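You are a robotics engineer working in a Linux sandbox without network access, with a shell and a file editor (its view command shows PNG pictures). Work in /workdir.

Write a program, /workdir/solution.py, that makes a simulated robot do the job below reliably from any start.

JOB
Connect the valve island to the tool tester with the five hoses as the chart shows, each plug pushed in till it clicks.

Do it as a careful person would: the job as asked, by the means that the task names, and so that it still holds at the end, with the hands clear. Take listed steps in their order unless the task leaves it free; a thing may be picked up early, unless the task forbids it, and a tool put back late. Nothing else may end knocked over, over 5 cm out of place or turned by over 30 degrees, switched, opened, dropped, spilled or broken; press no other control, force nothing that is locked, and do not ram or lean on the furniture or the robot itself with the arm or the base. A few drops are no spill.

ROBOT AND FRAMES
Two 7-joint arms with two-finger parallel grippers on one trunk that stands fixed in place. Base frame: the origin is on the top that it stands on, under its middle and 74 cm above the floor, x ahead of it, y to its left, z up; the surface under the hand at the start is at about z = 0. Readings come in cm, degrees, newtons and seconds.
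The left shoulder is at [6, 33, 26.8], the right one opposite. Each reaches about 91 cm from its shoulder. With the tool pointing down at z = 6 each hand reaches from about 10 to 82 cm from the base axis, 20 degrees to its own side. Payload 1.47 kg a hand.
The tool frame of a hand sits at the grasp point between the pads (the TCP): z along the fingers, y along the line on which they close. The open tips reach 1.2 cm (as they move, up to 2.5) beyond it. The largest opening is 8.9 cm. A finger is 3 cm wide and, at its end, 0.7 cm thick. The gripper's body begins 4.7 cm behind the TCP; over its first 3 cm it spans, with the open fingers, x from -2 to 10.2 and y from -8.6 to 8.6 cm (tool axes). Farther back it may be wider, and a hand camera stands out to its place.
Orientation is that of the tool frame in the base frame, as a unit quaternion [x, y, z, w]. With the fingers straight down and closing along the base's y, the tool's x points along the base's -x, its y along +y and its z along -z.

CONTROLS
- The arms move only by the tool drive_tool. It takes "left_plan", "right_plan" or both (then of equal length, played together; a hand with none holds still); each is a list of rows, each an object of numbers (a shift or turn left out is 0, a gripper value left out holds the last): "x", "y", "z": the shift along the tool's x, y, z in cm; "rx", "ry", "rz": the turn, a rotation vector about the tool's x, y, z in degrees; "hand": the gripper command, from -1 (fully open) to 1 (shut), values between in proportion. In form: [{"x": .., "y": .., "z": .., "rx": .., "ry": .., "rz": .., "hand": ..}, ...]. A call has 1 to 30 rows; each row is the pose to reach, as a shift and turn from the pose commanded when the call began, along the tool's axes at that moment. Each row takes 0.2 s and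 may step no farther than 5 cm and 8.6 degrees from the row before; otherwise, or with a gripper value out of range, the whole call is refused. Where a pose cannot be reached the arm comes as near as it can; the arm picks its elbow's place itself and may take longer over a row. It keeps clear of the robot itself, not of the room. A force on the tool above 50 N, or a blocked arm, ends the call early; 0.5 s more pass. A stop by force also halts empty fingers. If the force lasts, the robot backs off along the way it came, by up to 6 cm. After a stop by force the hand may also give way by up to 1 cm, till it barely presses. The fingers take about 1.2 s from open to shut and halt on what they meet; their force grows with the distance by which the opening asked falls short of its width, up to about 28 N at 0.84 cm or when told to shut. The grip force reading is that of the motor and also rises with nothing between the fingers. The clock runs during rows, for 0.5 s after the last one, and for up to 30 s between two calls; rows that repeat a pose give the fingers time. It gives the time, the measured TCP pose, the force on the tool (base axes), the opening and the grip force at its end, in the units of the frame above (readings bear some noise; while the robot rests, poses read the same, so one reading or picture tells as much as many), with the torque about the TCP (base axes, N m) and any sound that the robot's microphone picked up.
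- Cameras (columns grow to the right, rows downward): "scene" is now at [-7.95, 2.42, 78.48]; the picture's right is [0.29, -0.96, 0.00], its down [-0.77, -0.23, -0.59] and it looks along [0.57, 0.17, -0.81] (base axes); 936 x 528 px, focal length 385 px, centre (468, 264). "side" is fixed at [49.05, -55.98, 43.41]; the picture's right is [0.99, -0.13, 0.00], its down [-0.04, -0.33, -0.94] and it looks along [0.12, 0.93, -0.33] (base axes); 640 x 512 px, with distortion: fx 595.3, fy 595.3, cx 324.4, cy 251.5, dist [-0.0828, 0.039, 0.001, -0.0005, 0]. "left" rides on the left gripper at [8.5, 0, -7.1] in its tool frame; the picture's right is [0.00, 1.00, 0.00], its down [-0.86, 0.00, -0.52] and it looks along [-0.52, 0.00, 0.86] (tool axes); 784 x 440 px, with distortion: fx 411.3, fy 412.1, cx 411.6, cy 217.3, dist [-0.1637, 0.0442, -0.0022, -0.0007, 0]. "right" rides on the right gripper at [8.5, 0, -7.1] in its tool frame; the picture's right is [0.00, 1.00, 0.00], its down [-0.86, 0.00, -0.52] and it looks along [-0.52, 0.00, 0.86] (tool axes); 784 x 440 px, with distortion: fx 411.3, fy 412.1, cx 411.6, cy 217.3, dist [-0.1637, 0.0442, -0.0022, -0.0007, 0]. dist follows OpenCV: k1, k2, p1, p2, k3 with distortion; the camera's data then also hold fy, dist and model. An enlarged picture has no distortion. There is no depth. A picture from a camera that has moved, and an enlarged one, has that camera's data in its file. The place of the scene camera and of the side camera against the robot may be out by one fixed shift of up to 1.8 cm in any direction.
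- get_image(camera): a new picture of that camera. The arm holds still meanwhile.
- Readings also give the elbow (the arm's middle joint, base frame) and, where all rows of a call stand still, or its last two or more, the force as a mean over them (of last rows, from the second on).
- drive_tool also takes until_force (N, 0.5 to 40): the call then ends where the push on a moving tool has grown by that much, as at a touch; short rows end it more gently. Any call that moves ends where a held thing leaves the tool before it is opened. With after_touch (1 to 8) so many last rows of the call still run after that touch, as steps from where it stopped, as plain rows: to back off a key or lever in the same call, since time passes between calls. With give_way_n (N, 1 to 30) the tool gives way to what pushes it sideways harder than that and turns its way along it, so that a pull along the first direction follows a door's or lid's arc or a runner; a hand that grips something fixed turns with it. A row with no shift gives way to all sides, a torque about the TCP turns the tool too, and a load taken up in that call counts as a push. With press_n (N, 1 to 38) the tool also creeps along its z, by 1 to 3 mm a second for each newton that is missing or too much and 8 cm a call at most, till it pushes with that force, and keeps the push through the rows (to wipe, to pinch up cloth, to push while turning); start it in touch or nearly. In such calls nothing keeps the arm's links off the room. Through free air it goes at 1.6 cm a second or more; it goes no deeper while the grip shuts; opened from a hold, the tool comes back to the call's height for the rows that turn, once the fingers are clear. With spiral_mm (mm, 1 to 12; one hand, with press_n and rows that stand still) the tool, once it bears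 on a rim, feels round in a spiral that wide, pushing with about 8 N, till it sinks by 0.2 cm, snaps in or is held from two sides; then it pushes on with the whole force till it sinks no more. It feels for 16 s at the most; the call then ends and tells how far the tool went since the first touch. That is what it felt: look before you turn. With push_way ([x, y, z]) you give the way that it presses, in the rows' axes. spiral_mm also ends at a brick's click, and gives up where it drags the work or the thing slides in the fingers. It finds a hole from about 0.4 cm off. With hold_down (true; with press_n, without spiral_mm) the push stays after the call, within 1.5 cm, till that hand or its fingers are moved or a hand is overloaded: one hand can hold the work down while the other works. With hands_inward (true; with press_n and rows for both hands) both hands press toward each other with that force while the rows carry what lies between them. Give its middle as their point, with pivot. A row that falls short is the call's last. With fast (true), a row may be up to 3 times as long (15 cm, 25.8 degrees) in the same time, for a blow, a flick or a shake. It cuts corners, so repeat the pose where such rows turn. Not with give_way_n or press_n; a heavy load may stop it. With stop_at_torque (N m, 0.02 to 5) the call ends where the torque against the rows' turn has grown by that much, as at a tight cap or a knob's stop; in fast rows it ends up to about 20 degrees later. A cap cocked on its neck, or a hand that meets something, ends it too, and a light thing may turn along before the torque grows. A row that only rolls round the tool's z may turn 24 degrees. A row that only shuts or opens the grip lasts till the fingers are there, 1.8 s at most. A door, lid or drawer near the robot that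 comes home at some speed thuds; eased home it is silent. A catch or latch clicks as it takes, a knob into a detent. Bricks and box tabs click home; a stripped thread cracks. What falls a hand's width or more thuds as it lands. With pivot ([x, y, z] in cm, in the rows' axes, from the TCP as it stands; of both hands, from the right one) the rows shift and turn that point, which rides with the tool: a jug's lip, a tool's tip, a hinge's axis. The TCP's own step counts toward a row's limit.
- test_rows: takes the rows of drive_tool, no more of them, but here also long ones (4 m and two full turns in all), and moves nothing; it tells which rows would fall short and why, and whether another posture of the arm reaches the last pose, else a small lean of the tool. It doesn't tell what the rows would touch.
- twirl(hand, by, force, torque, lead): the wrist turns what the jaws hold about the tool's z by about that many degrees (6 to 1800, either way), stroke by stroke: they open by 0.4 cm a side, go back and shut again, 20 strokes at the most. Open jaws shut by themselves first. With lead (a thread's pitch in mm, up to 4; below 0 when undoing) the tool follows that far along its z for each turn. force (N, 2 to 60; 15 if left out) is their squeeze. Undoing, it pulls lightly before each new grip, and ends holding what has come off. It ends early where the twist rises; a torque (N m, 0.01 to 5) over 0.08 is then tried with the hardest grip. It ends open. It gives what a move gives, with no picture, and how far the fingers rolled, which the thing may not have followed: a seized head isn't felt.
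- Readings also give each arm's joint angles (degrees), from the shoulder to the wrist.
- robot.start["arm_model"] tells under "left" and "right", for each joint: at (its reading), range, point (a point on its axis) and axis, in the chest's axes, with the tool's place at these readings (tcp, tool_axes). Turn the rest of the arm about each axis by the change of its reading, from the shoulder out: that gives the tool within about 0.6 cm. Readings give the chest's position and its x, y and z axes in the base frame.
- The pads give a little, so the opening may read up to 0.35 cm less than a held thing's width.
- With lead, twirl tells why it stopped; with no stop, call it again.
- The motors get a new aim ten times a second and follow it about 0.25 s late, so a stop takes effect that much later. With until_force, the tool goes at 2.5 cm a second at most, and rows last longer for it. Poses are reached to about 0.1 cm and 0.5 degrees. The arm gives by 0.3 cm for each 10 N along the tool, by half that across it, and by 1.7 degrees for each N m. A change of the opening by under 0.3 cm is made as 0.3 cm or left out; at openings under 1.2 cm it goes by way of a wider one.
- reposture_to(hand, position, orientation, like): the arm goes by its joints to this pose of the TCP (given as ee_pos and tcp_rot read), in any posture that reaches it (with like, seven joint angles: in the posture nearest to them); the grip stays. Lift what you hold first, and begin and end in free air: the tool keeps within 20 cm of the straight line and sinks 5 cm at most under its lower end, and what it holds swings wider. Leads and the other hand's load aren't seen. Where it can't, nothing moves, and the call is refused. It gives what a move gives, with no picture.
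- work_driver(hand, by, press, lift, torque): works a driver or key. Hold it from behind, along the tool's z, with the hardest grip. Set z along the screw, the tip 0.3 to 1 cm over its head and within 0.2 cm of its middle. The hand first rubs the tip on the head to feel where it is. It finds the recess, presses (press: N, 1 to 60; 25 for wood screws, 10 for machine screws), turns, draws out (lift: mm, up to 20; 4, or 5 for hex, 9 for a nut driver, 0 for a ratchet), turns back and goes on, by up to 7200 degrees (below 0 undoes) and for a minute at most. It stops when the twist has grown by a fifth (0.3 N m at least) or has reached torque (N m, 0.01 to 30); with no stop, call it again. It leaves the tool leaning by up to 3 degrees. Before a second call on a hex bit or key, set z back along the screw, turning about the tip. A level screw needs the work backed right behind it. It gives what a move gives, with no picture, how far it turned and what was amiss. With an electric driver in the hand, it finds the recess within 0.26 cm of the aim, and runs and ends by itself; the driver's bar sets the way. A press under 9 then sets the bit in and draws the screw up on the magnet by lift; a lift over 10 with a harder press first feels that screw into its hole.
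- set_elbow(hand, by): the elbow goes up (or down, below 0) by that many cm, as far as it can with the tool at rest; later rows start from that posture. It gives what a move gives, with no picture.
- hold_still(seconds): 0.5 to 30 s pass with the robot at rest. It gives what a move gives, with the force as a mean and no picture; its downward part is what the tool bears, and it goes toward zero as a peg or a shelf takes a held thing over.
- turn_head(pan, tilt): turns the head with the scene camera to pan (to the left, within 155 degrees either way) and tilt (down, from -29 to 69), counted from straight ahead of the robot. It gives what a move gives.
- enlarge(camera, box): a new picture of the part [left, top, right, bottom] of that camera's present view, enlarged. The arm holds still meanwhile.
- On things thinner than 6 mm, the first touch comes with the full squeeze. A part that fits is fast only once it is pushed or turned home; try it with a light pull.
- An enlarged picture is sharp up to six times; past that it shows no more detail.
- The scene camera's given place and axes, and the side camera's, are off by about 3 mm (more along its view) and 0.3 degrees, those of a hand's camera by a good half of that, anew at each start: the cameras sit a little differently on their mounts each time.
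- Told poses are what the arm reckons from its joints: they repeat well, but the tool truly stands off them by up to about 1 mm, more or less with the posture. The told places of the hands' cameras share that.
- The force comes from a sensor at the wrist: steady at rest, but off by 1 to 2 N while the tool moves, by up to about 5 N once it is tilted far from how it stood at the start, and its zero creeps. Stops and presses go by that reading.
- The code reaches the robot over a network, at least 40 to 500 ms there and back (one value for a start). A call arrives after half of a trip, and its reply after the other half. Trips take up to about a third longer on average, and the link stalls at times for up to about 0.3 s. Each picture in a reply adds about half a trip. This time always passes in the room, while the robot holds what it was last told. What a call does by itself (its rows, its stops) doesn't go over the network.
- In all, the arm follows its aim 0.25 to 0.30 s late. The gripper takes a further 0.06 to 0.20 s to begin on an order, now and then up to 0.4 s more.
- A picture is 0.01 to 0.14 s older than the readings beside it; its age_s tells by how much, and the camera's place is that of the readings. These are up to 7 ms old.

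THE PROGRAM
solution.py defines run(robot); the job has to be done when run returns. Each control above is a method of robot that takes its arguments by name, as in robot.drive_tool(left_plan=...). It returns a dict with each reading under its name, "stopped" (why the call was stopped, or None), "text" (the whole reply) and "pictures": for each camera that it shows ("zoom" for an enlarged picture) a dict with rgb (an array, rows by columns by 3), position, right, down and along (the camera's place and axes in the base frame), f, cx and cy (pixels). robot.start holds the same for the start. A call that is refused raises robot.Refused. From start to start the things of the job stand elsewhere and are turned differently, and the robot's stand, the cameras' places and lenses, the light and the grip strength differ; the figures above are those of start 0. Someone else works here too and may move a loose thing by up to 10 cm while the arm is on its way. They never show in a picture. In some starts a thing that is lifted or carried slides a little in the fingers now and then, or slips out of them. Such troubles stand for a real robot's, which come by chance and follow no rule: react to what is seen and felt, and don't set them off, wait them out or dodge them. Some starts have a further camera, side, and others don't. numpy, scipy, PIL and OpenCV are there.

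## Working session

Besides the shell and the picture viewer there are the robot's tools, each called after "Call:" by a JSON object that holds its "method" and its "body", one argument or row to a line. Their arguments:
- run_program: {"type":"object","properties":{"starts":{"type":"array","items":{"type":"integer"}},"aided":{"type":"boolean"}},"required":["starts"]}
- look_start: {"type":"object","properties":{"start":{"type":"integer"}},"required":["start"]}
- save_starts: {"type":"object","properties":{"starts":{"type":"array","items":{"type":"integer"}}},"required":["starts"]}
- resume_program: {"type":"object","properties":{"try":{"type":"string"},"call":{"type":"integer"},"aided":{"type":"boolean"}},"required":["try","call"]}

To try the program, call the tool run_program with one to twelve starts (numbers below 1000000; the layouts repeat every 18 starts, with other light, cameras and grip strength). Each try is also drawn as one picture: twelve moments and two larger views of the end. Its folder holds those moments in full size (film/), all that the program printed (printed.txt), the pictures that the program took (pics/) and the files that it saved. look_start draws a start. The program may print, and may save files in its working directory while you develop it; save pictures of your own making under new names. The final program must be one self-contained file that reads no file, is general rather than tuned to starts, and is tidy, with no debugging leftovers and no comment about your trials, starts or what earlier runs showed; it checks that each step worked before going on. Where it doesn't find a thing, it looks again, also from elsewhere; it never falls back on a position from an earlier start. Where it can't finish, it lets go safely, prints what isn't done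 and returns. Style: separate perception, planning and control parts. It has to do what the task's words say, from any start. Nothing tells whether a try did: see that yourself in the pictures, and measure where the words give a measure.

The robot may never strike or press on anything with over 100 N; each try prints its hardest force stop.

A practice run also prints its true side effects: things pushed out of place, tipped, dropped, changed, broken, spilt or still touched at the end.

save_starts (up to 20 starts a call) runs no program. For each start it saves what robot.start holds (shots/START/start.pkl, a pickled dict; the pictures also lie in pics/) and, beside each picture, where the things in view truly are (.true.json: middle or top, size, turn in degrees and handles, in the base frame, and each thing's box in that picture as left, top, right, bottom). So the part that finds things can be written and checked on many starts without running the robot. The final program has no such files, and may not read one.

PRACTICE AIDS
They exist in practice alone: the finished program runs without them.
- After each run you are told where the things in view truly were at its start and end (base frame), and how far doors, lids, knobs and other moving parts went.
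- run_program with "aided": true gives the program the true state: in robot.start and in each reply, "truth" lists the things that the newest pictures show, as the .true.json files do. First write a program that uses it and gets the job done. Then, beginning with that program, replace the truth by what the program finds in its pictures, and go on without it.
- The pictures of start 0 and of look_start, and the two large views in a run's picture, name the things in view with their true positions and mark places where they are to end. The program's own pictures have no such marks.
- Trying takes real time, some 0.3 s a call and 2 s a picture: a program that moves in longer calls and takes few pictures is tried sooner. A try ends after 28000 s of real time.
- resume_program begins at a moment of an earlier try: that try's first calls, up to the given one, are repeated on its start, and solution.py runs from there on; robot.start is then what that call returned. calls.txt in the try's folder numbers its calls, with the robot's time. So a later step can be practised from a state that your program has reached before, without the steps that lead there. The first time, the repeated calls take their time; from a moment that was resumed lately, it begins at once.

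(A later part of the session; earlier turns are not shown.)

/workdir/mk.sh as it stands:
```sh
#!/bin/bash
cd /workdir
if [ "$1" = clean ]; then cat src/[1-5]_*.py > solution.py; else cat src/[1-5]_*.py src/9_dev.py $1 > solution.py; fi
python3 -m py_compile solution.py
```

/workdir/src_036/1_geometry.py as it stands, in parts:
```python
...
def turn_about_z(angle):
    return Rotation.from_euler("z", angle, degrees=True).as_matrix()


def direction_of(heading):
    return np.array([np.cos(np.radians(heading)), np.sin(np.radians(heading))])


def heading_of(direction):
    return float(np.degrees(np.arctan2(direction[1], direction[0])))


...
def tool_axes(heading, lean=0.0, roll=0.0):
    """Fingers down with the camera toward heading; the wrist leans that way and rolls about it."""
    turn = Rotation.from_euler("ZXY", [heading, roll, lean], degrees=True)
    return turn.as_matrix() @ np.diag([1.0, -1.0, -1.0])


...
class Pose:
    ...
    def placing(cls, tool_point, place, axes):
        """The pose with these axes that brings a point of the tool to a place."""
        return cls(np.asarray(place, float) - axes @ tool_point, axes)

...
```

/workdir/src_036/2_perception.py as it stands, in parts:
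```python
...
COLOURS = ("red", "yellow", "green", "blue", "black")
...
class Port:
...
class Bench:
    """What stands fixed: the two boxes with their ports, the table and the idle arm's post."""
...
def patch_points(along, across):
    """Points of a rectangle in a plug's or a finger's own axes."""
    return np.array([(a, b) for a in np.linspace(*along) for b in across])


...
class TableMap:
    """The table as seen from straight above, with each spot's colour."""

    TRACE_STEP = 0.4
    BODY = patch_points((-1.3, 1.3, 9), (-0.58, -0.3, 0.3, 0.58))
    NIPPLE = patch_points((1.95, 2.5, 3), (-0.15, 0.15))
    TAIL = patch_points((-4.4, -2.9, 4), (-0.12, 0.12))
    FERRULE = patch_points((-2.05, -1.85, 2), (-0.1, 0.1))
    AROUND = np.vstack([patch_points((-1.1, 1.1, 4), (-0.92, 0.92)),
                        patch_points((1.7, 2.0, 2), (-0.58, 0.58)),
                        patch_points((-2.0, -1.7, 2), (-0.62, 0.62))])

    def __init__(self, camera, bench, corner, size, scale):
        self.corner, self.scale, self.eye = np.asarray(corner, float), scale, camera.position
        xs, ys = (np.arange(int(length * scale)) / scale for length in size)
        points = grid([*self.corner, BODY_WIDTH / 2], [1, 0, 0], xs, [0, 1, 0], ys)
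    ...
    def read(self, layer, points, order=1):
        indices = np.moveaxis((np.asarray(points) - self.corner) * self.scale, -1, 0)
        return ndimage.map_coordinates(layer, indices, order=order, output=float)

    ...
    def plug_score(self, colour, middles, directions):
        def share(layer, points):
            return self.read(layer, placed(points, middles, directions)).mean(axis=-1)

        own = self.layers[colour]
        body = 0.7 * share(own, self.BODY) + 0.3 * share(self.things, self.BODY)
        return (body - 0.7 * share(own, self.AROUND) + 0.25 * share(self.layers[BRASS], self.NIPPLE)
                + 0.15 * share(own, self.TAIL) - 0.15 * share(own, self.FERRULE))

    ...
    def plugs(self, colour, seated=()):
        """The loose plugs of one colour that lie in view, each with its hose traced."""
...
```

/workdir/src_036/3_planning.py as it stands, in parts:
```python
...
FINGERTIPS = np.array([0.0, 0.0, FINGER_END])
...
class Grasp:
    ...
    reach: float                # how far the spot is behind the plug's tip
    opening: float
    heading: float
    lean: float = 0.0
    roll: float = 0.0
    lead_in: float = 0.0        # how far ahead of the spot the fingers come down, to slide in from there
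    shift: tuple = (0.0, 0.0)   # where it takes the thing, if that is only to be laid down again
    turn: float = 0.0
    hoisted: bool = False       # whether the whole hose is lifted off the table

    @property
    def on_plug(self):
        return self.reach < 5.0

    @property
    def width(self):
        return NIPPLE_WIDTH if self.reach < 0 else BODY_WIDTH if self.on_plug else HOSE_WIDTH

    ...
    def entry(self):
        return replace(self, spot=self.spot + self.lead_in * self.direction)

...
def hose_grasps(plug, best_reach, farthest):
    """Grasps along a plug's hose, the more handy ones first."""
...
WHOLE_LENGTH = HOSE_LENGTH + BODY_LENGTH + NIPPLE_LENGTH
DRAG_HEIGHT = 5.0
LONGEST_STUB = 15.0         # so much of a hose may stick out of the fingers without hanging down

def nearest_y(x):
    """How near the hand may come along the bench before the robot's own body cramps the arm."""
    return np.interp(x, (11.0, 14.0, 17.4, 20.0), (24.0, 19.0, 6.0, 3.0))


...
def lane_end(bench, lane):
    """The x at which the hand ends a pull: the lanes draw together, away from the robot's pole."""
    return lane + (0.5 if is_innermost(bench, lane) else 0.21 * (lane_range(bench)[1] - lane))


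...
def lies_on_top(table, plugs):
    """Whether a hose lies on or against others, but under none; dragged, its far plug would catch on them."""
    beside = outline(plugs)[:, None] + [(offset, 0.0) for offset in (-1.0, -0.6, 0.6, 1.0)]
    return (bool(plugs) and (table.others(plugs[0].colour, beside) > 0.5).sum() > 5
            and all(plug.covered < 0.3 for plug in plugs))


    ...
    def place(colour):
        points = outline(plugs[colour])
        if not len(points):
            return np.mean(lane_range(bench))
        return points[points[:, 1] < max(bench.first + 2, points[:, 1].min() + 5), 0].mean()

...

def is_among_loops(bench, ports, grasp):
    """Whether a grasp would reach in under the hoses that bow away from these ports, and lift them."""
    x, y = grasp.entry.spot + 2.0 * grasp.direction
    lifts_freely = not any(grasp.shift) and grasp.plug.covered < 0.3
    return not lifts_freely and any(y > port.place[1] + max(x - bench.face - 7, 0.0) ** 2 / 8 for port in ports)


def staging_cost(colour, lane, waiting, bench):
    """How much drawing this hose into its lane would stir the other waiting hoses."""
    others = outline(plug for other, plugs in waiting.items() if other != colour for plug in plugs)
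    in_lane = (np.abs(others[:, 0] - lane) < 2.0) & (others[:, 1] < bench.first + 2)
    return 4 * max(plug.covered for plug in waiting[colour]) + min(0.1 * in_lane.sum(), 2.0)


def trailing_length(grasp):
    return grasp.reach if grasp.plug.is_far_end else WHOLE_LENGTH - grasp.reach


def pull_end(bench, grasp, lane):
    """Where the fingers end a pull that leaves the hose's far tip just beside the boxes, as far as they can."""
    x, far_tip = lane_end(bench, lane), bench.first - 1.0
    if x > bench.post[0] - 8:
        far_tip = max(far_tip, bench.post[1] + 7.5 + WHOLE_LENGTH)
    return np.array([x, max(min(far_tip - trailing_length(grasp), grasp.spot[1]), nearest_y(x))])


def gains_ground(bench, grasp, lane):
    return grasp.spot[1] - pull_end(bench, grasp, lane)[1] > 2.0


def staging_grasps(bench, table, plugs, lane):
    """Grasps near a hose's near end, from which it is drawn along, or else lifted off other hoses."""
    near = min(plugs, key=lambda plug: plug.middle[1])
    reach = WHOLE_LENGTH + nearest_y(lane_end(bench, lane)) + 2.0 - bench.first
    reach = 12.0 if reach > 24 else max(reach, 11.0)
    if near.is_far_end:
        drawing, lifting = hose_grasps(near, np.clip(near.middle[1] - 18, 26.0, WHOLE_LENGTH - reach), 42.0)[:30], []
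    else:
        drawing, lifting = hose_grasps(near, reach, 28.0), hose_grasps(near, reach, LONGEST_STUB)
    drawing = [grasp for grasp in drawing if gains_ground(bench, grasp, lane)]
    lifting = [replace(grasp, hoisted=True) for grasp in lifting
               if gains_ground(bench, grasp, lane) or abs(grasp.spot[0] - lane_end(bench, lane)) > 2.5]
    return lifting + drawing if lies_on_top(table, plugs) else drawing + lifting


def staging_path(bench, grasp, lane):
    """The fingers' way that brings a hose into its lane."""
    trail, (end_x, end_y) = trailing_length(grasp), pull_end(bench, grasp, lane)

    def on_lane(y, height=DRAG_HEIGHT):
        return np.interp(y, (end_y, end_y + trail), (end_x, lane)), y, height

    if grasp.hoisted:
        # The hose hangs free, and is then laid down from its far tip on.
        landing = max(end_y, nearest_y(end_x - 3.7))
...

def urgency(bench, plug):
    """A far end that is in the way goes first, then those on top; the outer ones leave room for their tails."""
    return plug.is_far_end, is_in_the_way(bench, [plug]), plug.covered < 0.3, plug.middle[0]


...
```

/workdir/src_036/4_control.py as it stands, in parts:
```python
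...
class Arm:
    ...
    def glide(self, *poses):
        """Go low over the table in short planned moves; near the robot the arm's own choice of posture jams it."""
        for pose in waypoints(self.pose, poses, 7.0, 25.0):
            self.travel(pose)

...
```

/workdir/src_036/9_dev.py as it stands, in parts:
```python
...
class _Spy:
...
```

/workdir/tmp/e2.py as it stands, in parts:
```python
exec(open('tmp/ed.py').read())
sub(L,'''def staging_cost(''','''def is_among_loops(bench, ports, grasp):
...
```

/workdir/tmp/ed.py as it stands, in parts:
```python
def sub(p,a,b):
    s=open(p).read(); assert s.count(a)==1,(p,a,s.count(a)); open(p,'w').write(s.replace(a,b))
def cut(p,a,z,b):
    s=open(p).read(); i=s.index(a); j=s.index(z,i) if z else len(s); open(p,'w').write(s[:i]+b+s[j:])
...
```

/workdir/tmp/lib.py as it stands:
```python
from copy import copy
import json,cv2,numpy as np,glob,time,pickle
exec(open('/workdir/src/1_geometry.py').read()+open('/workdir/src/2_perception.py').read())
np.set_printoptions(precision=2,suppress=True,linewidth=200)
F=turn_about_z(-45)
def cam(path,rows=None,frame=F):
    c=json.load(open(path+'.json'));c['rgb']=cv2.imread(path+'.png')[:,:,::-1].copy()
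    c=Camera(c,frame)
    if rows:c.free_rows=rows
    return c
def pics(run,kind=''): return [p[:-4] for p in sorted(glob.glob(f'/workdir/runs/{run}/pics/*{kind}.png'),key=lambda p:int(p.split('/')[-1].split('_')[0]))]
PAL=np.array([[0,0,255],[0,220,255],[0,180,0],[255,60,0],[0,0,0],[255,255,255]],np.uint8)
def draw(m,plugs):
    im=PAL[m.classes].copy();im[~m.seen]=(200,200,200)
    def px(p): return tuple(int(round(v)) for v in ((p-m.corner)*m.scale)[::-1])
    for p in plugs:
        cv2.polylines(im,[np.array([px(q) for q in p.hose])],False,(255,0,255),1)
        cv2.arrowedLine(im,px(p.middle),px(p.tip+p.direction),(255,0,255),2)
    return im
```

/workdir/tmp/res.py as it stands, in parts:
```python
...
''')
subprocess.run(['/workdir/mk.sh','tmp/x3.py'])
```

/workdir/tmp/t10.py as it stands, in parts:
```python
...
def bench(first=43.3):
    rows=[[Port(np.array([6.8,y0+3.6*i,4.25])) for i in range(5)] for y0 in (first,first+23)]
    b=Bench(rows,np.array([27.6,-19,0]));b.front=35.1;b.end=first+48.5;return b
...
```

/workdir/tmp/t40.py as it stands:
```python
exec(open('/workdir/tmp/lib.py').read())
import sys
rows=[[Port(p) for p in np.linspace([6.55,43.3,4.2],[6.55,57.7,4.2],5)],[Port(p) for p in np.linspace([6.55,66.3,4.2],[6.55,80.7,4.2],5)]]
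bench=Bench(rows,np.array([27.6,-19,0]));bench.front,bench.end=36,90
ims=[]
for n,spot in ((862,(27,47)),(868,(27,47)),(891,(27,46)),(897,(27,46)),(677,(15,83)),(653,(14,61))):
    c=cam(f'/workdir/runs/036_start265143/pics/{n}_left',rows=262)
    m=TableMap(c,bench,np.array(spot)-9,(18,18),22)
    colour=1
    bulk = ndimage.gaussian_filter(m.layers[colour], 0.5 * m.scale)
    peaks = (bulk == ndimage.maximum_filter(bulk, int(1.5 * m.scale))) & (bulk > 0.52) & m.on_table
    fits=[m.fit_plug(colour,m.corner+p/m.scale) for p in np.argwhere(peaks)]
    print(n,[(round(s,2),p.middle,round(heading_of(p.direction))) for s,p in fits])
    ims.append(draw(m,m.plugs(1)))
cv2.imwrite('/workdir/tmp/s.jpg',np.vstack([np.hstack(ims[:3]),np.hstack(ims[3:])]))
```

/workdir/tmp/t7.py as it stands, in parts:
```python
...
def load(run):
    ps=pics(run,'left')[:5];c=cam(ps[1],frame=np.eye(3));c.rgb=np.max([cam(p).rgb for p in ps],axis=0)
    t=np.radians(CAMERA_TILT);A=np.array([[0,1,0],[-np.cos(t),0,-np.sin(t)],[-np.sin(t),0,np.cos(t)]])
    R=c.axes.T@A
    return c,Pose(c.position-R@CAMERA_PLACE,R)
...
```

View /workdir/tmp/s.jpg

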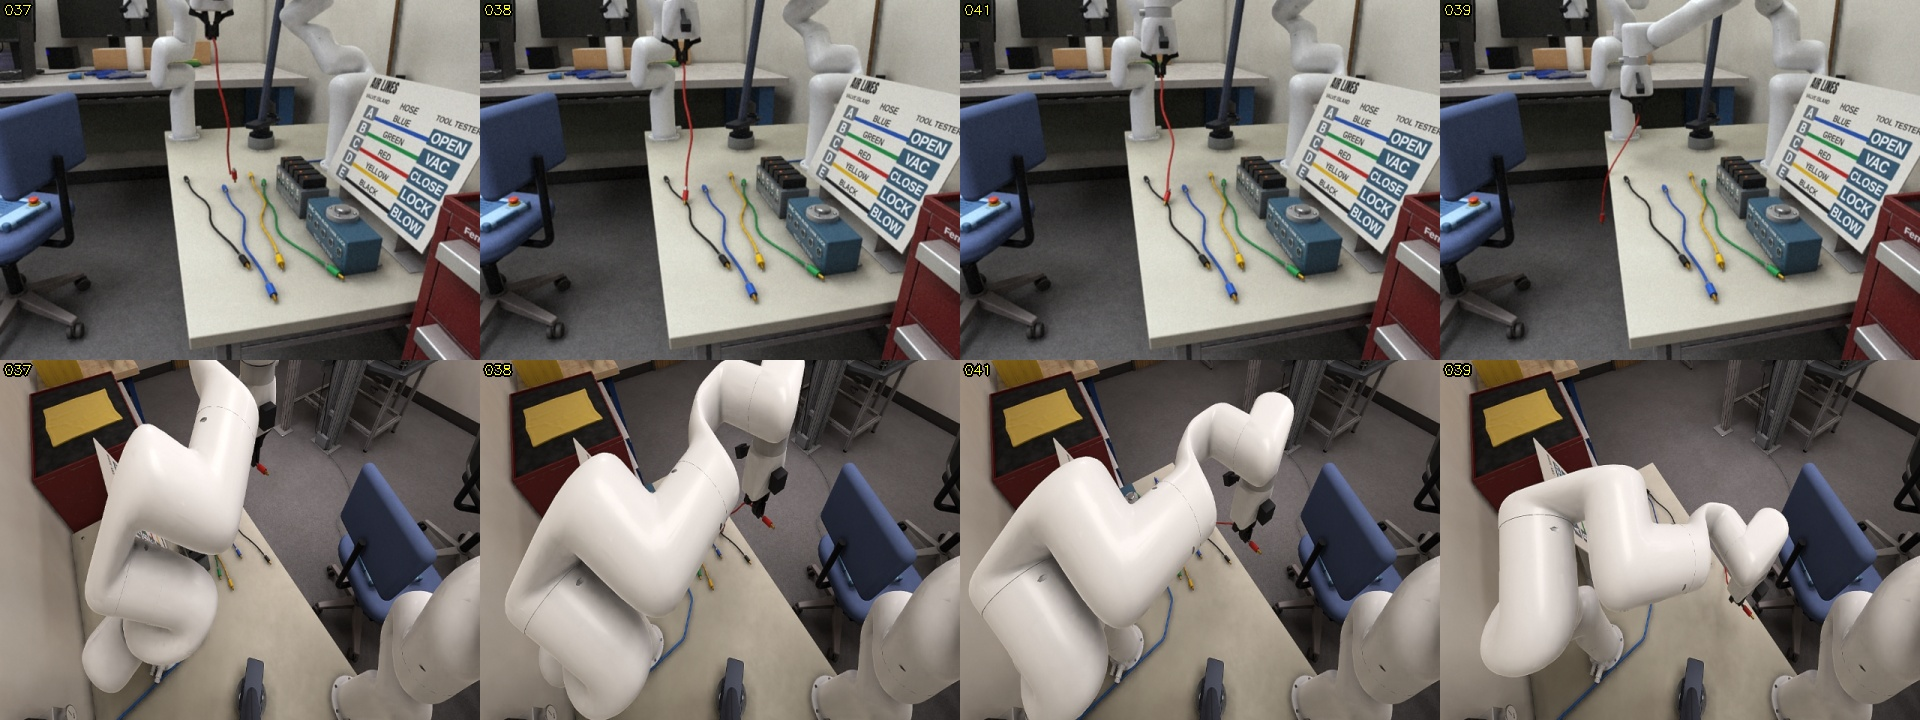

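```bash
cd /workdir && python3 -c "
import json,glob
f=glob.glob('shots/15/pics/*scene*true.json')[0];d=json.load(open(f));print(str(d)[:700])"; cat tmp/x3.py | head -30; grep -E "fine|edges|mount|lanes" runs/035_start105/log.txt | head -5; cat > solution.py <<'E'
def run(robot):
    for cam in ('side','scene'):
        r = robot.get_image(camera=cam)
        print(list(r), str(r['truth'])[:600])
E
```

```text
{'time_s': 0.0, 'things': [{'name': 'blue hose', 'centre': [58.4, 29.3, 0.4], 'corners': [[43.9, 14.6, 0.7], [73.0, 43.8, 0.7], [73.0, 43.8, 0.7], [43.9, 14.6, 0.7]], 'top_z': 0.7, 'box': [405, 188, 470, 274]}, {'name': 'blue hose plug', 'centre': [42.3, 13.0, 0.7], 'size': [1.4, 1.4, 4.9], 'yaw': 136.0, 'tilt': 90, 'foot_top_z': [0.0, 1.4], 'box': [468, 273, 480, 287]}, {'name': 'blue hose plug', 'centre': [74.6, 45.4, 0.7], 'size': [1.4, 1.4, 4.9], 'yaw': 135.0, 'tilt': 90, 'foot_top_z': [0.0, 1.4], 'box': [398, 180, 406, 189]}, {'name': 'green hose', 'centre': [50.2, 34.3, 0.4], 'corners': [[34.6, 21.0, 0.7], [34.6, 21.0, 0.7], [62.5, 50.4, 0.7], [62.5, 50.4, 0.7]], 'top_z': 0.7, 'box': [

MOST_STEPS=90
_ji=Job.__init__
def _resume(self,robot):
    robot.start={'arm_model':{'left': {'at': [-39.06, -38.05, 11.71, 123.08, 7.21, 94.34, 150.74], 'range': [[-175.0, 175.0], [-116.0, 118.0], [-175.0, 175.0], [-3.0, 181.0], [-175.0, 175.0], [-95.0, 178.0], [-175.0, 175.0]], 'point': [[6.0, 33.0, 0.0], [6.0, 33.0, 0.0], [-8.02, 21.62, 23.08], [-4.21, 23.34, 26.25], [25.56, 38.89, 36.51], [25.56, 38.89, 36.51], [32.19, 42.61, 26.81]], 'axis': [[0.0, 0.0, -1.0], [-0.6301, 0.7765, 0.0], [0.4786, 0.3883, -0.7875], [-0.4929, 0.8611, 0.1251], [-0.8701, -0.487, -0.0758], [-0.4884, 0.8726, 0.0], [-0.0001, -0.0001, 1.0]], 'slides': [False, False, False, False, False, False, False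], 'tcp': [32.19, 42.61, 11.83], 'tool_axes': [[-1.0, 0.0003, -0.0001], [0.0003, 1.0, 0.0001], [0.0001, 0.0001, -1.0]]}, 'right': {'at': [47.41, 8.31, 3.83, 83.72, -0.55, 87.98, -128.77], 'range': [[-175.0, 175.0], [-116.0, 118.0], [-175.0, 175.0], [-3.0, 181.0], [-175.0, 175.0], [-95.0, 178.0], [-175.0, 175.0]], 'point': [[6.0, -33.0, 0.0], [6.0, -33.0, 0.0], [8.86, -29.88, 29.0], [12.11, -25.83, 28.24], [33.78, 1.02, 34.79], [33.78, 1.02, 34.79], [38.54, 6.94, 25.09]], 'axis': [[0.0, 0.0, 1.0], [-0.7362, 0.6768, 0.0], [0.0978, 0.1063, 0.9895], [-0.7793, 0.6266, 0.0097], [0.626, 0.779, -0.035], [-0.7795, 0.6264, 0.0001], [0.0002, 0.0003, -1.0]], 'slides': [False, False, False, False, False, False, False], 'tcp': [38.55, 6.95, 10.11], 'tool_axes': [[-1.0, 0.0001, -0.0002], [0.0001, 1.0, 0.0003], [0.0002, 0.0003, -1.0]]}},**robot.start,'pictures':{'scene':{'position':[-8.03, 1.54, 78.15]},'left':None,'right':None}}
    _ji(self,robot)
    self.arm.mount_error=np.array([0.12, -0.03, -0.17])
    self.bench=Bench([[Port(p) for p in np.linspace(r[:3],r[3:],5)] for r in [[6.73, 43.22, 4.21, 6.84, 57.64, 4.21], [6.91, 66.23, 4.28, 6.98, 80.56, 4.28]]],np.array([27.6,-19,0]))
    self.bench.front,self.bench.end=[34.978372234540714, 91.35701279793409]
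    P=self.bench.ports
    self.wiring={COLOURS.index(c):[P[i] for i in v] for c,v in dict(blue=[6,0],green=[5,1],red=[8,2],yellow=[9,3],black=[7,4]).items()}
    self.connected={P[i] for i in [8, 2]};self.seated=set(self.connected)
    self.lanes={COLOURS.index(c):v for c,v in {'green': 10.5, 'yellow': 14.7, 'blue': 19.0, 'black': 23.2, 'red': 27.5}.items()}
    self.aim_errors=dict.fromkeys(P,np.array([-0.14, -0.03, -0.06]))
    self.pulls[2]=MOST_PULLS
Job.__init__=_resume
## mount [ 0.02 -0.09  0.02]
   fine [ 6.84 66.39  4.29  6.87 80.7   4.29]
   fine [ 6.83 43.36  4.3   6.91 57.71  4.3 ]
   edges (np.float64(35.30806623605791), np.float64(92.09727053960255))
   lanes {'green': 10.4, 'yellow': 14.8, 'blue': 19.1, 'red': 23.5, 'black': 27.8}
```

```bash
cd /workdir && cat > tmp/mkx.py <<'E'
# mkx.py START BODYFILE: builds an experiment for a resumed try; the body defines experiment(job, robot)
import sys,pickle,subprocess
st=pickle.load(open(f'/workdir/shots/{int(sys.argv[1])}/start.pkl','rb'))
open('/workdir/tmp/x4.py','w').write(f'''
def run(robot):
    robot=_Spy(robot)
    robot.start={{'arm_model':{st['arm_model']!r},**robot.start,'pictures':{{'scene':{{'position':{list(map(float,st['pictures']['scene']['position']))}}},'left':None,'right':None}}}}
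    job=Job(robot)
    job.bench=Bench([[Port(p) for p in np.linspace(r[:3],r[3:],5)] for r in [[6.8,43.3,4.25,6.8,57.7,4.25],[6.8,66.35,4.25,6.8,80.7,4.25]]],np.array([27.6,-19,0]))
    job.bench.front,job.bench.end=35.2,92
    P=job.bench.ports
    job.wiring={{COLOURS.index(c):[P[i] for i in v] for c,v in dict(blue=[6,0],green=[5,1],red=[8,2],yellow=[9,3],black=[7,4]).items()}}
    job.aim_errors=dict.fromkeys(P,FIRST_AIM)
    try: experiment(job,robot)
    except Exception:
        import traceback; print(traceback.format_exc()[-600:])
def where(robot,name,cams=('side','scene')):
    out=[]
    for cam in cams:
        r=robot.get_image(camera=cam);t=r['truth']
        t=t['things'] if isinstance(t,dict) else t
        out=[np.round(np.array(x['centre'])@turn_about_z(-45),1) for x in t if x['name']==name]
        if len(out)>1 or (out and out[0][1]>22): break
    return sorted(out,key=lambda p:p[2]-p[1])
'''+open(sys.argv[2]).read())
subprocess.run(['/workdir/mk.sh','tmp/x4.py'])
E
cat > tmp/e1.py <<'E'
def experiment(job,robot):
    arm=job.arm;p=arm.pose;print(p.position,heading_of(p.axes[:,0]))
    top=Pose(np.array([23.5,40,44.2]),tool_axes(90.0))
    arm.glide(top)
    for i in range(25):
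        print(where(robot,'red hose plug',('side',))[:1],end='')
E
python3 tmp/mkx.py 15 tmp/e1.py
```

```text
(no output)
```

Call:
{"method": "resume_program", "body": {
  "try": "036_start689541",
  "call": 35,
  "aided": true
}}

```text
start 689541: the program ran to its end; ended at 61 s after 31 calls; force stops 0; side effects: red hose is still touched; picture: runs/046_start689541/film.png
truly, at the start (base frame, cm): blue hose middle [58.4, 29.3, 0.4]; blue hose plug middle [42.3, 13.0, 0.7], turned 136.0 degrees; blue hose plug middle [74.6, 45.4, 0.7], turned 135.0 degrees; green hose middle [50.2, 34.3, 0.4]; green hose plug middle [32.7, 19.9, 0.7], turned -60.0 degrees; green hose plug middle [63.6, 52.4, 0.7], turned -28.0 degrees; red hose middle [55.3, 19.3, 0.5]; red hose plug middle [36.8, 5.9, 0.7], turned 129.0 degrees; red hose plug middle [74.4, 31.7, 0.7], turned 122.0 degrees; yellow hose middle [47.8, 28.2, 0.4]; yellow hose plug middle [29.9, 14.0, 0.7], turned -51.0 degrees; yellow hose plug middle [65.8, 42.4, 0.7], turned -55.0 degrees; black hose middle [56.5, 18.0, 0.4]; black hose plug middle [42.6, -0.2, 0.7], turned -42.0 degrees; black hose plug middle [69.6, 36.8, 0.7], turned 145.0 degrees; air line chart middle [37.3, 54.9, 16.8], turned 45.0 degrees
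truly, at the end (base frame, cm): blue hose middle [58.4, 29.3, 0.4]; blue hose plug middle [42.3, 13.0, 0.7], turned 137.0 degrees; blue hose plug middle [74.6, 45.4, 0.7], turned 135.0 degrees; green hose middle [50.2, 34.3, 0.4]; green hose plug middle [32.7, 19.9, 0.7], turned -60.0 degrees; green hose plug middle [63.6, 52.4, 0.7], turned -28.0 degrees; red hose middle [49.9, 15.6, 26.5]; red hose plug middle [42.2, 8.7, 42.5], turned 143.0 degrees; red hose plug middle [50.6, 14.9, 4.1], turned 168.0 degrees; yellow hose middle [47.8, 28.2, 0.4]; yellow hose plug middle [29.9, 14.0, 0.7], turned -51.0 degrees; yellow hose plug middle [65.8, 42.4, 0.7], turned -55.0 degrees; black hose middle [56.2, 17.9, 0.4]; black hose plug middle [42.6, -0.4, 0.7], turned -40.0 degrees; black hose plug middle [69.4, 36.7, 0.7], turned 145.0 degrees
[22.22 34.13  7.52] 83.28283747607139
[array([20.6, 47. ,  4.2])][array([24. , 56.8,  6. ])][array([26.3, 56.1,  5.9])][array([25.4, 48.2,  4.2])][array([22.3, 42.9,  4.1])][array([20.6, 47. ,  4.2])][array([22.2, 54.6,  5.3])][array([25.4, 56.1,  5.8])][array([26.1, 50.3,  4.5])][array([23.9, 44.4,  4.1])][array([21.2, 45.7,  4.1])][array([21. , 52.3,  4.8])][array([24. , 55.6,  5.6])][array([26.1, 50.8,  4.6])][array([24.7, 45.3,  4.1])][array([21.7, 46.7,  4.1])][array([20.9, 52.2,  4.8])][array([23. , 54.9,  5.4])][array([25.4, 51.8,  4.7])][array([25.6, 46.7,  4.1])][array([23.1, 46.4,  4.1])][array([21.1, 51. ,  4.6])][array([21.9, 54.2,  5.2])][array([24.5, 52. ,  4.7])][array([25.7, 47.9,  4.2])]
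```

```bash
cd /workdir && cat > tmp/e1.py <<'E'
def experiment(job,robot):
    arm=job.arm;trail=44.3;rng=np.random.default_rng(1)
    axes=tool_axes(90.0)
    for i in range(24):
        drag=(0,12)[i%2];lane=22.5+(i//2)%6*0.9;end_x=lane+0.21*(27.8-lane);end_y=3.0
        def on_lane(y,h=5.0): return np.interp(y,(end_y,end_y+trail),(end_x,lane)),y,h
        arc=(trail-2.0)*direction_of(np.array([80.0,55.0,30.0])).T
        places=[on_lane(end_y+trail-back+drag*k,h) for (back,h),k in zip(arc,(1,2/3,1/3))]+[on_lane(end_y)]
        first=(22.3,34.1,arc[0,1])
        if i: arm.glide(Pose.placing(FINGERTIPS,(22.3,20,36),axes))
        arm.glide(*[Pose.placing(FINGERTIPS,p,axes) for p in [first]+places])
        w=where(robot,'red hose plug',('side',))
        print(drag,'%.1f'%lane,w[0] if w else None, arm.width)
E
python3 tmp/mkx.py 15 tmp/e1.py
```

```text
(no output)
```

Call:
{"method": "resume_program", "body": {
  "try": "036_start689541",
  "call": 35,
  "aided": true
}}

```text
start 689541: the program ran to its end; ended at 660 s after 529 calls; force stops 0; side effects: red hose a is still touched; red hose is still touched; picture: runs/047_start689541/film.png
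truly, at the start (base frame, cm): blue hose middle [58.4, 29.3, 0.4]; blue hose plug middle [42.3, 13.0, 0.7], turned 136.0 degrees; blue hose plug middle [74.6, 45.4, 0.7], turned 135.0 degrees; green hose middle [50.2, 34.3, 0.4]; green hose plug middle [32.7, 19.9, 0.7], turned -60.0 degrees; green hose plug middle [63.6, 52.4, 0.7], turned -28.0 degrees; red hose middle [55.3, 19.3, 0.5]; red hose plug middle [36.8, 5.9, 0.7], turned 129.0 degrees; red hose plug middle [74.4, 31.7, 0.7], turned 122.0 degrees; yellow hose middle [47.8, 28.2, 0.4]; yellow hose plug middle [29.9, 14.0, 0.7], turned -51.0 degrees; yellow hose plug middle [65.8, 42.4, 0.7], turned -55.0 degrees; black hose middle [56.5, 18.0, 0.4]; black hose plug middle [42.6, -0.2, 0.7], turned -42.0 degrees; black hose plug middle [69.6, 36.8, 0.7], turned 145.0 degrees; air line chart middle [37.3, 54.9, 16.8], turned 45.0 degrees
truly, at the end (base frame, cm): blue hose middle [58.3, 29.4, 0.4]; blue hose plug middle [41.9, 13.4, 0.7], turned 134.0 degrees; blue hose plug middle [74.6, 45.4, 0.7], turned 137.0 degrees; green hose middle [50.2, 34.3, 0.4]; green hose plug middle [32.7, 19.9, 0.7], turned -60.0 degrees; green hose plug middle [63.6, 52.4, 0.7], turned -28.0 degrees; red hose middle [35.5, -4.2, 2.0]; red hose plug middle [18.5, -19.9, 5.5], turned 140.0 degrees; red hose plug middle [52.4, 11.1, 0.7], turned 131.0 degrees; yellow hose middle [47.8, 28.2, 0.4]; yellow hose plug middle [29.9, 14.0, 0.7], turned -51.0 degrees; yellow hose plug middle [65.8, 42.4, 0.7], turned -55.0 degrees; black hose middle [55.7, 18.2, 0.4]; black hose plug middle [42.6, -0.5, 0.7], turned 141.0 degrees; black hose plug middle [69.3, 36.5, 0.7], turned 145.0 degrees
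0 22.5 [22.3 44.2  0.8] 0.52
12 22.5 [23.1 44.1  0.8] 0.52
0 23.4 [25.2 44.2  0.8] 0.52
12 23.4 [22.3 44.1  0.9] 0.52
0 24.3 [22.3 44.2  0.9] 0.52
12 24.3 [24.5 44.3  0.9] 0.52
0 25.2 [23.1 44.1  0.9] 0.52
12 25.2 [25.4 44.3  0.9] 0.52
0 26.1 [23.5 44.3  0.9] 0.52
12 26.1 [28.8 44.7  0.8] 0.57
0 27.0 [24.3 44.4  0.9] 0.57
12 27.0 [28.3 44.7  0.7] 0.57
0 22.5 [24.8 44.5  0.9] 0.57
12 22.5 [23.  44.5  0.9] 0.57
0 23.4 [22.8 44.4  0.9] 0.57
12 23.4 [23.4 44.5  0.9] 0.57
0 24.3 [22.7 44.5  0.9] 0.57
12 24.3 [23.8 44.5  0.9] 0.57
0 25.2 [24.7 44.5  0.9] 0.57
12 25.2 [25.1 44.6  0.9] 0.57
0 26.1 [28.1 44.8  0.8] 0.57
12 26.1 [28.  44.7  0.8] 0.52
0 27.0 [28.7 44.7  0.7] 0.52
12 27.0 [29.2 44.9  0.7] 0.52
```

```bash
cd /workdir && cp src/2_perception.py tmp/P_old.py && python3 - <<'E'
exec(open('tmp/ed.py').read())
sub(P,'''    FERRULE = patch_points''','''    AHEAD = patch_points((3.3, 4.5, 4), (-0.12, 0.12))
    FERRULE = patch_points''')
sub(P,'''+ 0.15 * share(own, self.TAIL) - 0.15 * share(own, self.FERRULE))''','''+ 0.15 * share(own, self.TAIL) - 0.15 * share(own, self.FERRULE) - 0.3 * share(own, self.AHEAD))''')
E
python3 tmp/t40.py; cat > tmp/t41.py <<'E'
import sys
exec(open('/workdir/tmp/lib.py').read())
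old={};exec(open('/workdir/src/1_geometry.py').read()+open('/workdir/tmp/P_old.py').read(),old)
n=d=0
for run in sys.argv[1:]:
    lay=int(run.split('start')[1])%18;s={2:-5.0,7:5.0,16:5.0}.get(lay,0)
    rows=[[Port(p) for p in np.linspace([6.8,43.3+s,4.2],[6.8,57.7+s,4.2],5)],[Port(p) for p in np.linspace([6.8,66.3+s,4.2],[6.8,80.7+s,4.2],5)]]
    bench=Bench(rows,np.array([27.6,-19,0]));bench.front,bench.end=35.2,92
    for f in pics(run,'left'):
        if int(f.split('/')[-1].split('_')[0])<31: continue
        c=cam(f,rows=262)
        if c.position[2]>47: args=((0.8,c.position[1]-46),(42,96),10)
        else:
            k=c.axes[2];spot=(c.position-k*c.position[2]/k[2])[:2];args=(spot-9,(18,18),22)
        m=TableMap(c,bench,*args);o=old['TableMap'].__new__(old['TableMap']);o.__dict__=m.__dict__
        for colour in range(5):
            a,b=[sorted((p for p in t.plugs(colour)),key=lambda p:p.middle[1]) for t in (o,m)];n+=len(a)
            if len(a)!=len(b) or any(np.linalg.norm(p.tip-q.tip)>0.25 for p,q in zip(a,b)):
                d+=1;print(f[14:],int(c.position[2]),COLOURS[colour],*[[(p.middle.round(1).tolist(),round(heading_of(p.direction))) for p in x] for x in (a,b)])
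print(n,d)
E
(timeout 550 python3 tmp/t41.py $(cd runs; ls -d 035* | head -6) > tmp/o1.txt & timeout 550 python3 tmp/t41.py $(cd runs; ls -d 035* | tail -6) > tmp/o2.txt; wait); cat tmp/o1.txt tmp/o2.txt | cut -c1-200 | head -50
```

```text
862 [(np.float64(0.82), array([27.48, 45.53]), -62)]
868 [(np.float64(0.85), array([27.78, 45.08]), -63)]
891 [(np.float64(0.83), array([26.37, 44.3 ]), -74)]
897 [(np.float64(0.84), array([26.37, 44.32]), -74)]
677 [(np.float64(1.17), array([18.84, 83.51]), 100)]
653 [(np.float64(0.99), array([17.27, 62.53]), 88)]
035_start101/pics/449_left 49 yellow [([23.9, 46.4], -100), ([10.4, 83.8], -12)] [([23.9, 46.4], -100)]
035_start101/pics/482_left 50 yellow [([10.5, 55.0], 13), ([21.6, 61.4], -117)] []
035_start101/pics/505_left 49 yellow [([21.6, 61.4], -117), ([10.4, 83.8], -13)] []
035_start101/pics/540_left 49 yellow [([20.0, 59.2], -133), ([10.4, 83.7], -12)] [([20.0, 59.2], -132)]
035_start102/pics/345_left 49 yellow [([10.3, 82.7], -4)] []
035_start102/pics/463_left 49 yellow [([10.4, 55.2], 0)] []
035_start102/pics/527_left 49 yellow [([10.4, 55.2], 0)] []
035_start102/pics/560_left 49 yellow [([10.4, 55.2], 0)] []
035_start103/pics/129_left 19 yellow [([17.3, 39.5], 84)] [([17.1, 35.4], -102), ([17.3, 39.5], 84)]
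035_start103/pics/466_left 19 yellow [([21.0, 41.9], -92)] [([20.7, 40.7], 90)]
035_start103/pics/621_left 49 yellow [([25.6, 46.1], -95), ([10.4, 82.8], -2)] [([25.6, 46.1], -95)]
035_start103/pics/675_left 49 yellow [([21.3, 71.6], -65)] []
035_start103/pics/697_left 49 yellow [([22.0, 62.1], 60), ([21.3, 71.7], -65)] [([22.1, 62.2], 61)]
035_start103/pics/730_left 49 yellow [([20.0, 59.0], -132), ([10.4, 82.8], -2)] [([22.0, 62.0], 60)]
035_start104/pics/534_left 49 yellow [([25.1, 45.9], -96), ([10.7, 82.9], -4)] [([25.1, 45.9], -96)]
035_start105/pics/518_left 19 yellow [([13.7, 36.2], -30)] []
035_start105/pics/598_left 49 yellow [([24.0, 1.3], 68), ([20.2, 43.5], 123)] [([23.8, 0.9], -112), ([20.2, 43.5], 123)]
035_start105/pics/634_left 49 yellow [([28.1, 47.3], -94), ([10.5, 83.5], -12)] [([28.1, 47.3], -94)]
035_start105/pics/665_left 50 yellow [([10.5, 83.5], -12)] []
035_start105/pics/686_left 50 yellow [([10.5, 83.5], -12)] []
035_start105/pics/722_left 49 yellow [([20.3, 64.2], 68), ([10.5, 83.5], -12)] []
771 21
035_start107/pics/065_left 19 yellow [([14.8, 33.0], 92)] [([14.8, 32.7], -88)]
035_start107/pics/547_left 49 yellow [([21.5, 71.8], 112), ([10.8, 83.0], -2)] [([10.8, 83.0], 0)]
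035_start107/pics/581_left 49 yellow [([20.3, 59.1], -132)] [([20.3, 59.1], -131), ([10.8, 83.0], 0)]
035_start110/pics/202_left 49 red [([28.3, 37.8], -89), ([17.5, 88.0], 95)] [([28.3, 37.8], -89)]
035_start110/pics/220_left 49 red [([21.2, 37.2], -103), ([17.5, 87.9], 96)] [([21.2, 37.2], -103)]
035_start110/pics/250_left 49 red [([17.4, 87.9], 94), ([5.2, 90.8], -180)] [([17.5, 87.8], 85), ([5.2, 90.8], -180)]
035_start110/pics/318_left 49 red [([17.5, 88.0], 95)] []
035_start110/pics/350_left 49 red [([17.5, 87.8], 94), ([5.2, 90.8], -180)] [([5.2, 90.8], -180)]
035_start110/pics/406_left 49 red [([17.5, 87.8], 93)] []
035_start110/pics/406_left 49 yellow [([21.1, -4.0], 92), ([27.0, 40.5], 75)] [([27.0, 40.5], 75)]
035_start110/pics/426_left 49 red [([17.4, 87.8], 95)] [([17.4, 87.8], -86)]
035_start110/pics/508_left 49 yellow [([26.3, 42.1], -98), ([10.7, 77.7], 1)] [([26.3, 42.1], -98)]
035_start110/pics/539_left 49 red [([17.5, 87.9], 92)] []
035_start110/pics/539_left 49 yellow [([22.6, 56.7], -120), ([10.6, 77.6], -1)] [([21.3, 55.1], 49)]
035_start110/pics/562_left 49 yellow [([21.4, 55.1], 50), ([10.5, 77.7], -1)] [([21.4, 55.1], 50)]
035_start110/pics/581_left 49 yellow [([22.6, 56.6], -120)] [([21.4, 55.1], 50)]
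035_start110/pics/613_left 49 yellow [([21.4, 55.1], 50), ([10.7, 77.7], -1)] [([21.4, 55.1], 50)]
035_start114/pics/118_left 19 black [([22.8, 35.8], -89)] []
035_start114/pics/489_left 49 yellow [([10.7, 55.0], 11), ([10.6, 83.6], -12)] [([10.7, 83.2], -1)]
035_start114/pics/510_left 49 yellow [([21.8, 71.4], 111), ([10.8, 83.1], -3)] [([10.8, 83.1], -1)]
035_start114/pics/543_left 49 yellow [([20.1, 59.1], -134), ([10.8, 83.1], -2)] [([20.1, 59.1], -133)]
035_start121/pics/218_left 18 yellow [([17.4, 39.9], 82)] [([17.1, 35.8], -104), ([17.4, 39.9], 82)]
035_start121/pics/637_left 49 yellow [([19.7, 59.1], -134), ([10.3, 83.1], -3)] []
035_start121/pics/659_left 49 yellow [([21.2, 71.9], -65), ([10.3, 83.1], -2)] []
035_start121/pics/690_left 49 yellow [([21.3, 71.8], -65)] []
776 25
```

```bash
cd /workdir && cat > tmp/t42.py <<'E'
exec(open('/workdir/tmp/lib.py').read())
rows=[[Port(p) for p in np.linspace([6.8,43.3,4.2],[6.8,57.7,4.2],5)],[Port(p) for p in np.linspace([6.8,66.3,4.2],[6.8,80.7,4.2],5)]]
bench=Bench(rows,np.array([27.6,-19,0]));bench.front,bench.end=35.2,92
ims=[]
for f,colour in (('035_start103/pics/466',1),('035_start105/pics/518',1),('035_start107/pics/065',1),('035_start114/pics/118',4),('035_start103/pics/129',1),('035_start121/pics/218',1)):
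    c=cam(f'/workdir/runs/{f}_left',rows=262)
    k=c.axes[2];spot=(c.position-k*c.position[2]/k[2])[:2]
    m=TableMap(c,bench,spot-9,(18,18),22)
    ims.append(np.vstack([draw(m,m.plugs(colour)),cv2.resize(c.rgb[:,:,::-1].astype(np.uint8),(396,222))]))
cv2.imwrite('/workdir/tmp/s.jpg',np.vstack([np.hstack(ims[:3]),np.hstack(ims[3:])]))
E
python3 tmp/t42.py
```

```text
(no output)
```

View /workdir/tmp/s.jpg

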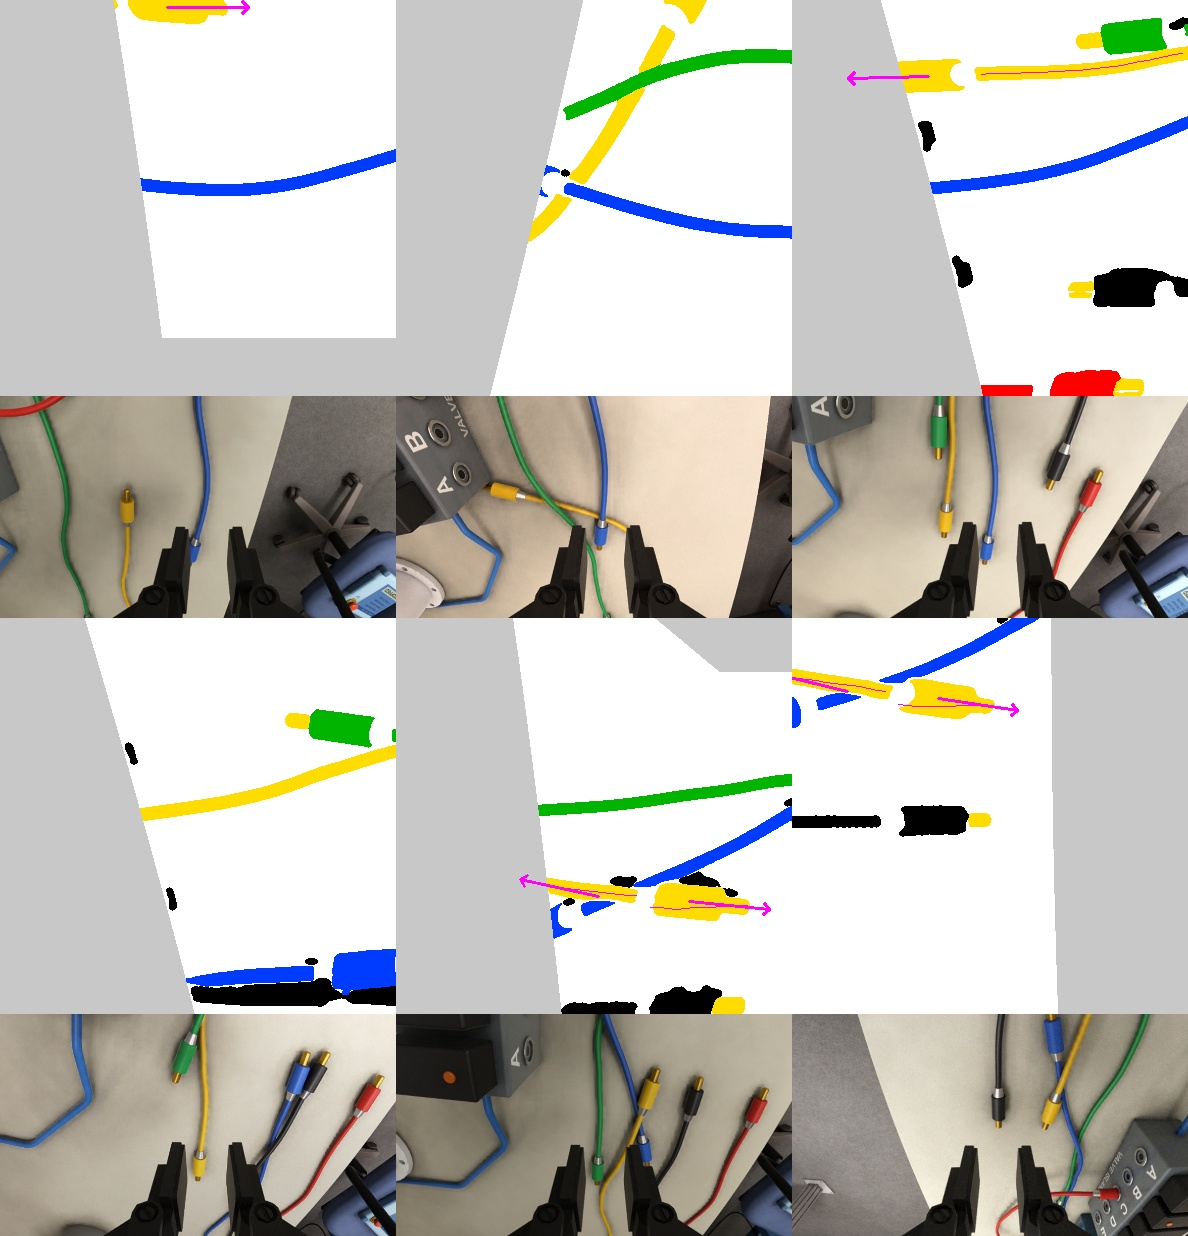

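```bash
cd /workdir && python3 - <<'E'
exec(open('tmp/ed.py').read())
sub(L,'''    hoisted: bool = False       # whether the whole hose is lifted off the table
''','''    lane: float = 0.0           # the x of the lane that the hose is to wait in
    hoisted: bool = False       # whether the whole hose is lifted off the table on its way there
''')
sub(L,'''LONGEST_STUB = 15.0 ''','''LANDING_DRAG = 12.0
LONGEST_STUB = 15.0 ''')
cut(L,'def is_among_loops','def staging_cost','''def hangs_over_edge(bench, plugs):
    """Whether a loose hose has only one end on the table."""
    return len(plugs) == 1 and plugs[0].hose[-1, 0] > bench.front - 1.0


def loops_begin(bench, ports, x):
    """The y from which the hoses that bow away from these ports take up the table at that x."""
    return min((port.place[1] for port in ports), default=np.inf) + max(x - bench.face - 7, 0.0) ** 2 / 8


def is_among_loops(bench, ports, grasp):
    """Whether a grasp would reach in under the hoses of these ports, and lift them."""
    x, y = grasp.entry.spot + 2.0 * grasp.direction
    lifts_freely = not any(grasp.shift) and grasp.plug.covered < 0.3
    return not lifts_freely and y > loops_begin(bench, ports, x)


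''')
cut(L,'def trailing_length','def urgency','''def trailing_length(grasp):
    return grasp.reach if grasp.plug.is_far_end and not grasp.hoisted else WHOLE_LENGTH - grasp.reach


def pull_end(bench, grasp):
    """Where the fingers end a pull that leaves the hose's far tip just beside the boxes, as far as they can."""
    x, far_tip = lane_end(bench, grasp.lane), bench.first - 1.0
    if x > bench.post[0] - 8:
        far_tip = max(far_tip, bench.post[1] + 7.5 + WHOLE_LENGTH)
    return np.array([x, max(min(far_tip - trailing_length(grasp), grasp.spot[1]), nearest_y(x))])


def best_reach(bench, lane):
    """How far behind its near tip a hose is best held on its way into a lane."""
    reach = WHOLE_LENGTH + nearest_y(lane_end(bench, lane)) + 2.0 - bench.first
    return 12.0 if reach > 24 else max(reach, 11.0)


def drawing_grasps(bench, plug, lane):
    """Grasps from which a hose is dragged along the table, if that gains ground."""
    reach = best_reach(bench, lane)
    if plug.is_far_end:
        grasps = hose_grasps(plug, np.clip(plug.middle[1] - 18, 26.0, WHOLE_LENGTH - reach), 42.0)[:30]
    else:
        grasps = hose_grasps(plug, reach, 28.0)
    grasps = [replace(grasp, lane=lane) for grasp in grasps]
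    return [grasp for grasp in grasps if grasp.spot[1] - pull_end(bench, grasp)[1] > 2.0]


def hoisting_grasps(bench, plug, lane, ports):
    """Grasps from which a hose is lifted off the table; it comes down clear of the loops at these ports."""
    lane = max(lane, bench.face + 13) if ports else lane
    grasps = [replace(grasp, lane=lane, hoisted=True)
              for grasp in hose_grasps(plug, best_reach(bench, lane), LONGEST_STUB)]
    return [grasp for grasp in grasps if np.linalg.norm(grasp.spot - pull_end(bench, grasp)) > 2.5]


def staging_grasps(bench, table, plugs, lane, ports):
    """Grasps near a hose's near end, from which it is drawn along, or else lifted off other hoses."""
    near = min(plugs, key=lambda plug: plug.middle[1])
    drawing = drawing_grasps(bench, near, lane)
    lifting = [] if near.is_far_end else hoisting_grasps(bench, near, lane, ports)
    return lifting + drawing if lies_on_top(table, plugs) else drawing + lifting


def lane_pose(bench, grasp, y, height=DRAG_HEIGHT):
    """The pose that holds a hose in line with its lane, at that y."""
    trail, (end_x, end_y) = trailing_length(grasp), pull_end(bench, grasp)
    side = np.sign(-direction_of(grasp.heading) @ grasp.direction if grasp.hoisted else grasp.heading)
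    axes = tool_axes(90.0 * side + heading_of((trail, end_x - grasp.lane)))
    return Pose.placing(FINGERTIPS, (np.interp(y, (end_y, end_y + trail), (end_x, grasp.lane)), y, height), axes)


def drawing_path(bench, grasp):
    """The fingers' way that drags a hose into its lane."""
    end_y = pull_end(bench, grasp)[1]
    y = max(grasp.spot[1] - max(5.0, 0.6 * abs(grasp.lane - grasp.spot[0])), end_y)
    path = [lane_pose(bench, grasp, stop) for stop in (y, np.clip(bench.first - 12, end_y, y), end_y)]
    if y > bench.first - 6:
        path[0].position[0] = max(path[0].position[0], bench.face + 7.5)
    return path


def hoisting_path(bench, grasp, ports):
    """The fingers' way that lifts a hose till it hangs free, and lays it into its lane from its far tip on.

    That tip would skid aside if it were pushed, so it is dragged, as far as the loops at these ports leave room.
    """
    trail, (end_x, end_y) = trailing_length(grasp), pull_end(bench, grasp)
    landing = max(end_y, nearest_y(end_x - 3.7))
    room = min(loops_begin(bench, ports, grasp.lane) - 3, bench.first + 18) - (landing + trail)
    drag, path = np.clip(room, 0.0, LANDING_DRAG), []
    for angle in (80.0, 55.0, 30.0):
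        back, height = (trail - 2.0) * direction_of(angle)
        path.append(lane_pose(bench, grasp, landing + trail - back + drag * angle / 80.0, height))
    half_turned = tool_axes((grasp.heading + heading_of(path[0].axes[:, 0])) / 2)
    return [Pose(np.r_[grasp.spot, path[0].position[2]], half_turned), *path,
            lane_pose(bench, grasp, landing), lane_pose(bench, grasp, end_y)]


''')
E
grep -n "wall_grasps\|grasp.plug.is_far_end" src/*.py; grep -n "def hose_grasps" -A12 src/3_planning.py
```

```text
src/3_planning.py:168:def wall_grasps(bench, plugs):
src/3_planning.py:279:    return grasp.reach if grasp.plug.is_far_end and not grasp.hoisted else WHOLE_LENGTH - grasp.reach
src/5_job.py:199:                       *(wall_grasps(bench, waiting[colour]) for colour in order))
src/5_job.py:203:        if any(grasp.shift) and grasp.plug.is_far_end:
136:def hose_grasps(plug, best_reach, farthest):
137-    """Grasps along a plug's hose, the more handy ones first."""
138-    grasps = []
139-    for index in range(4, len(plug.hose) - 4, 2):
140-        reach = np.linalg.norm(plug.tip - plug.hose[0]) + index * TableMap.TRACE_STEP
141-        direction = plug.hose[index - 4] - plug.hose[index + 4]
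142-        direction /= np.linalg.norm(direction)
143-        spot = plug.hose[index - 2:index + 3].mean(axis=0)
144-        grasps += [Grasp(plug, spot, direction, reach, HOSE_OPENING, heading)
145-                   for heading in (heading_of(direction), heading_of(-direction))
146-                   if reach <= farthest and abs(heading) < 135]
147-    return sorted(grasps, key=lambda grasp: abs(grasp.reach - best_reach) + abs(grasp.heading - 90) / 40)
148-
```

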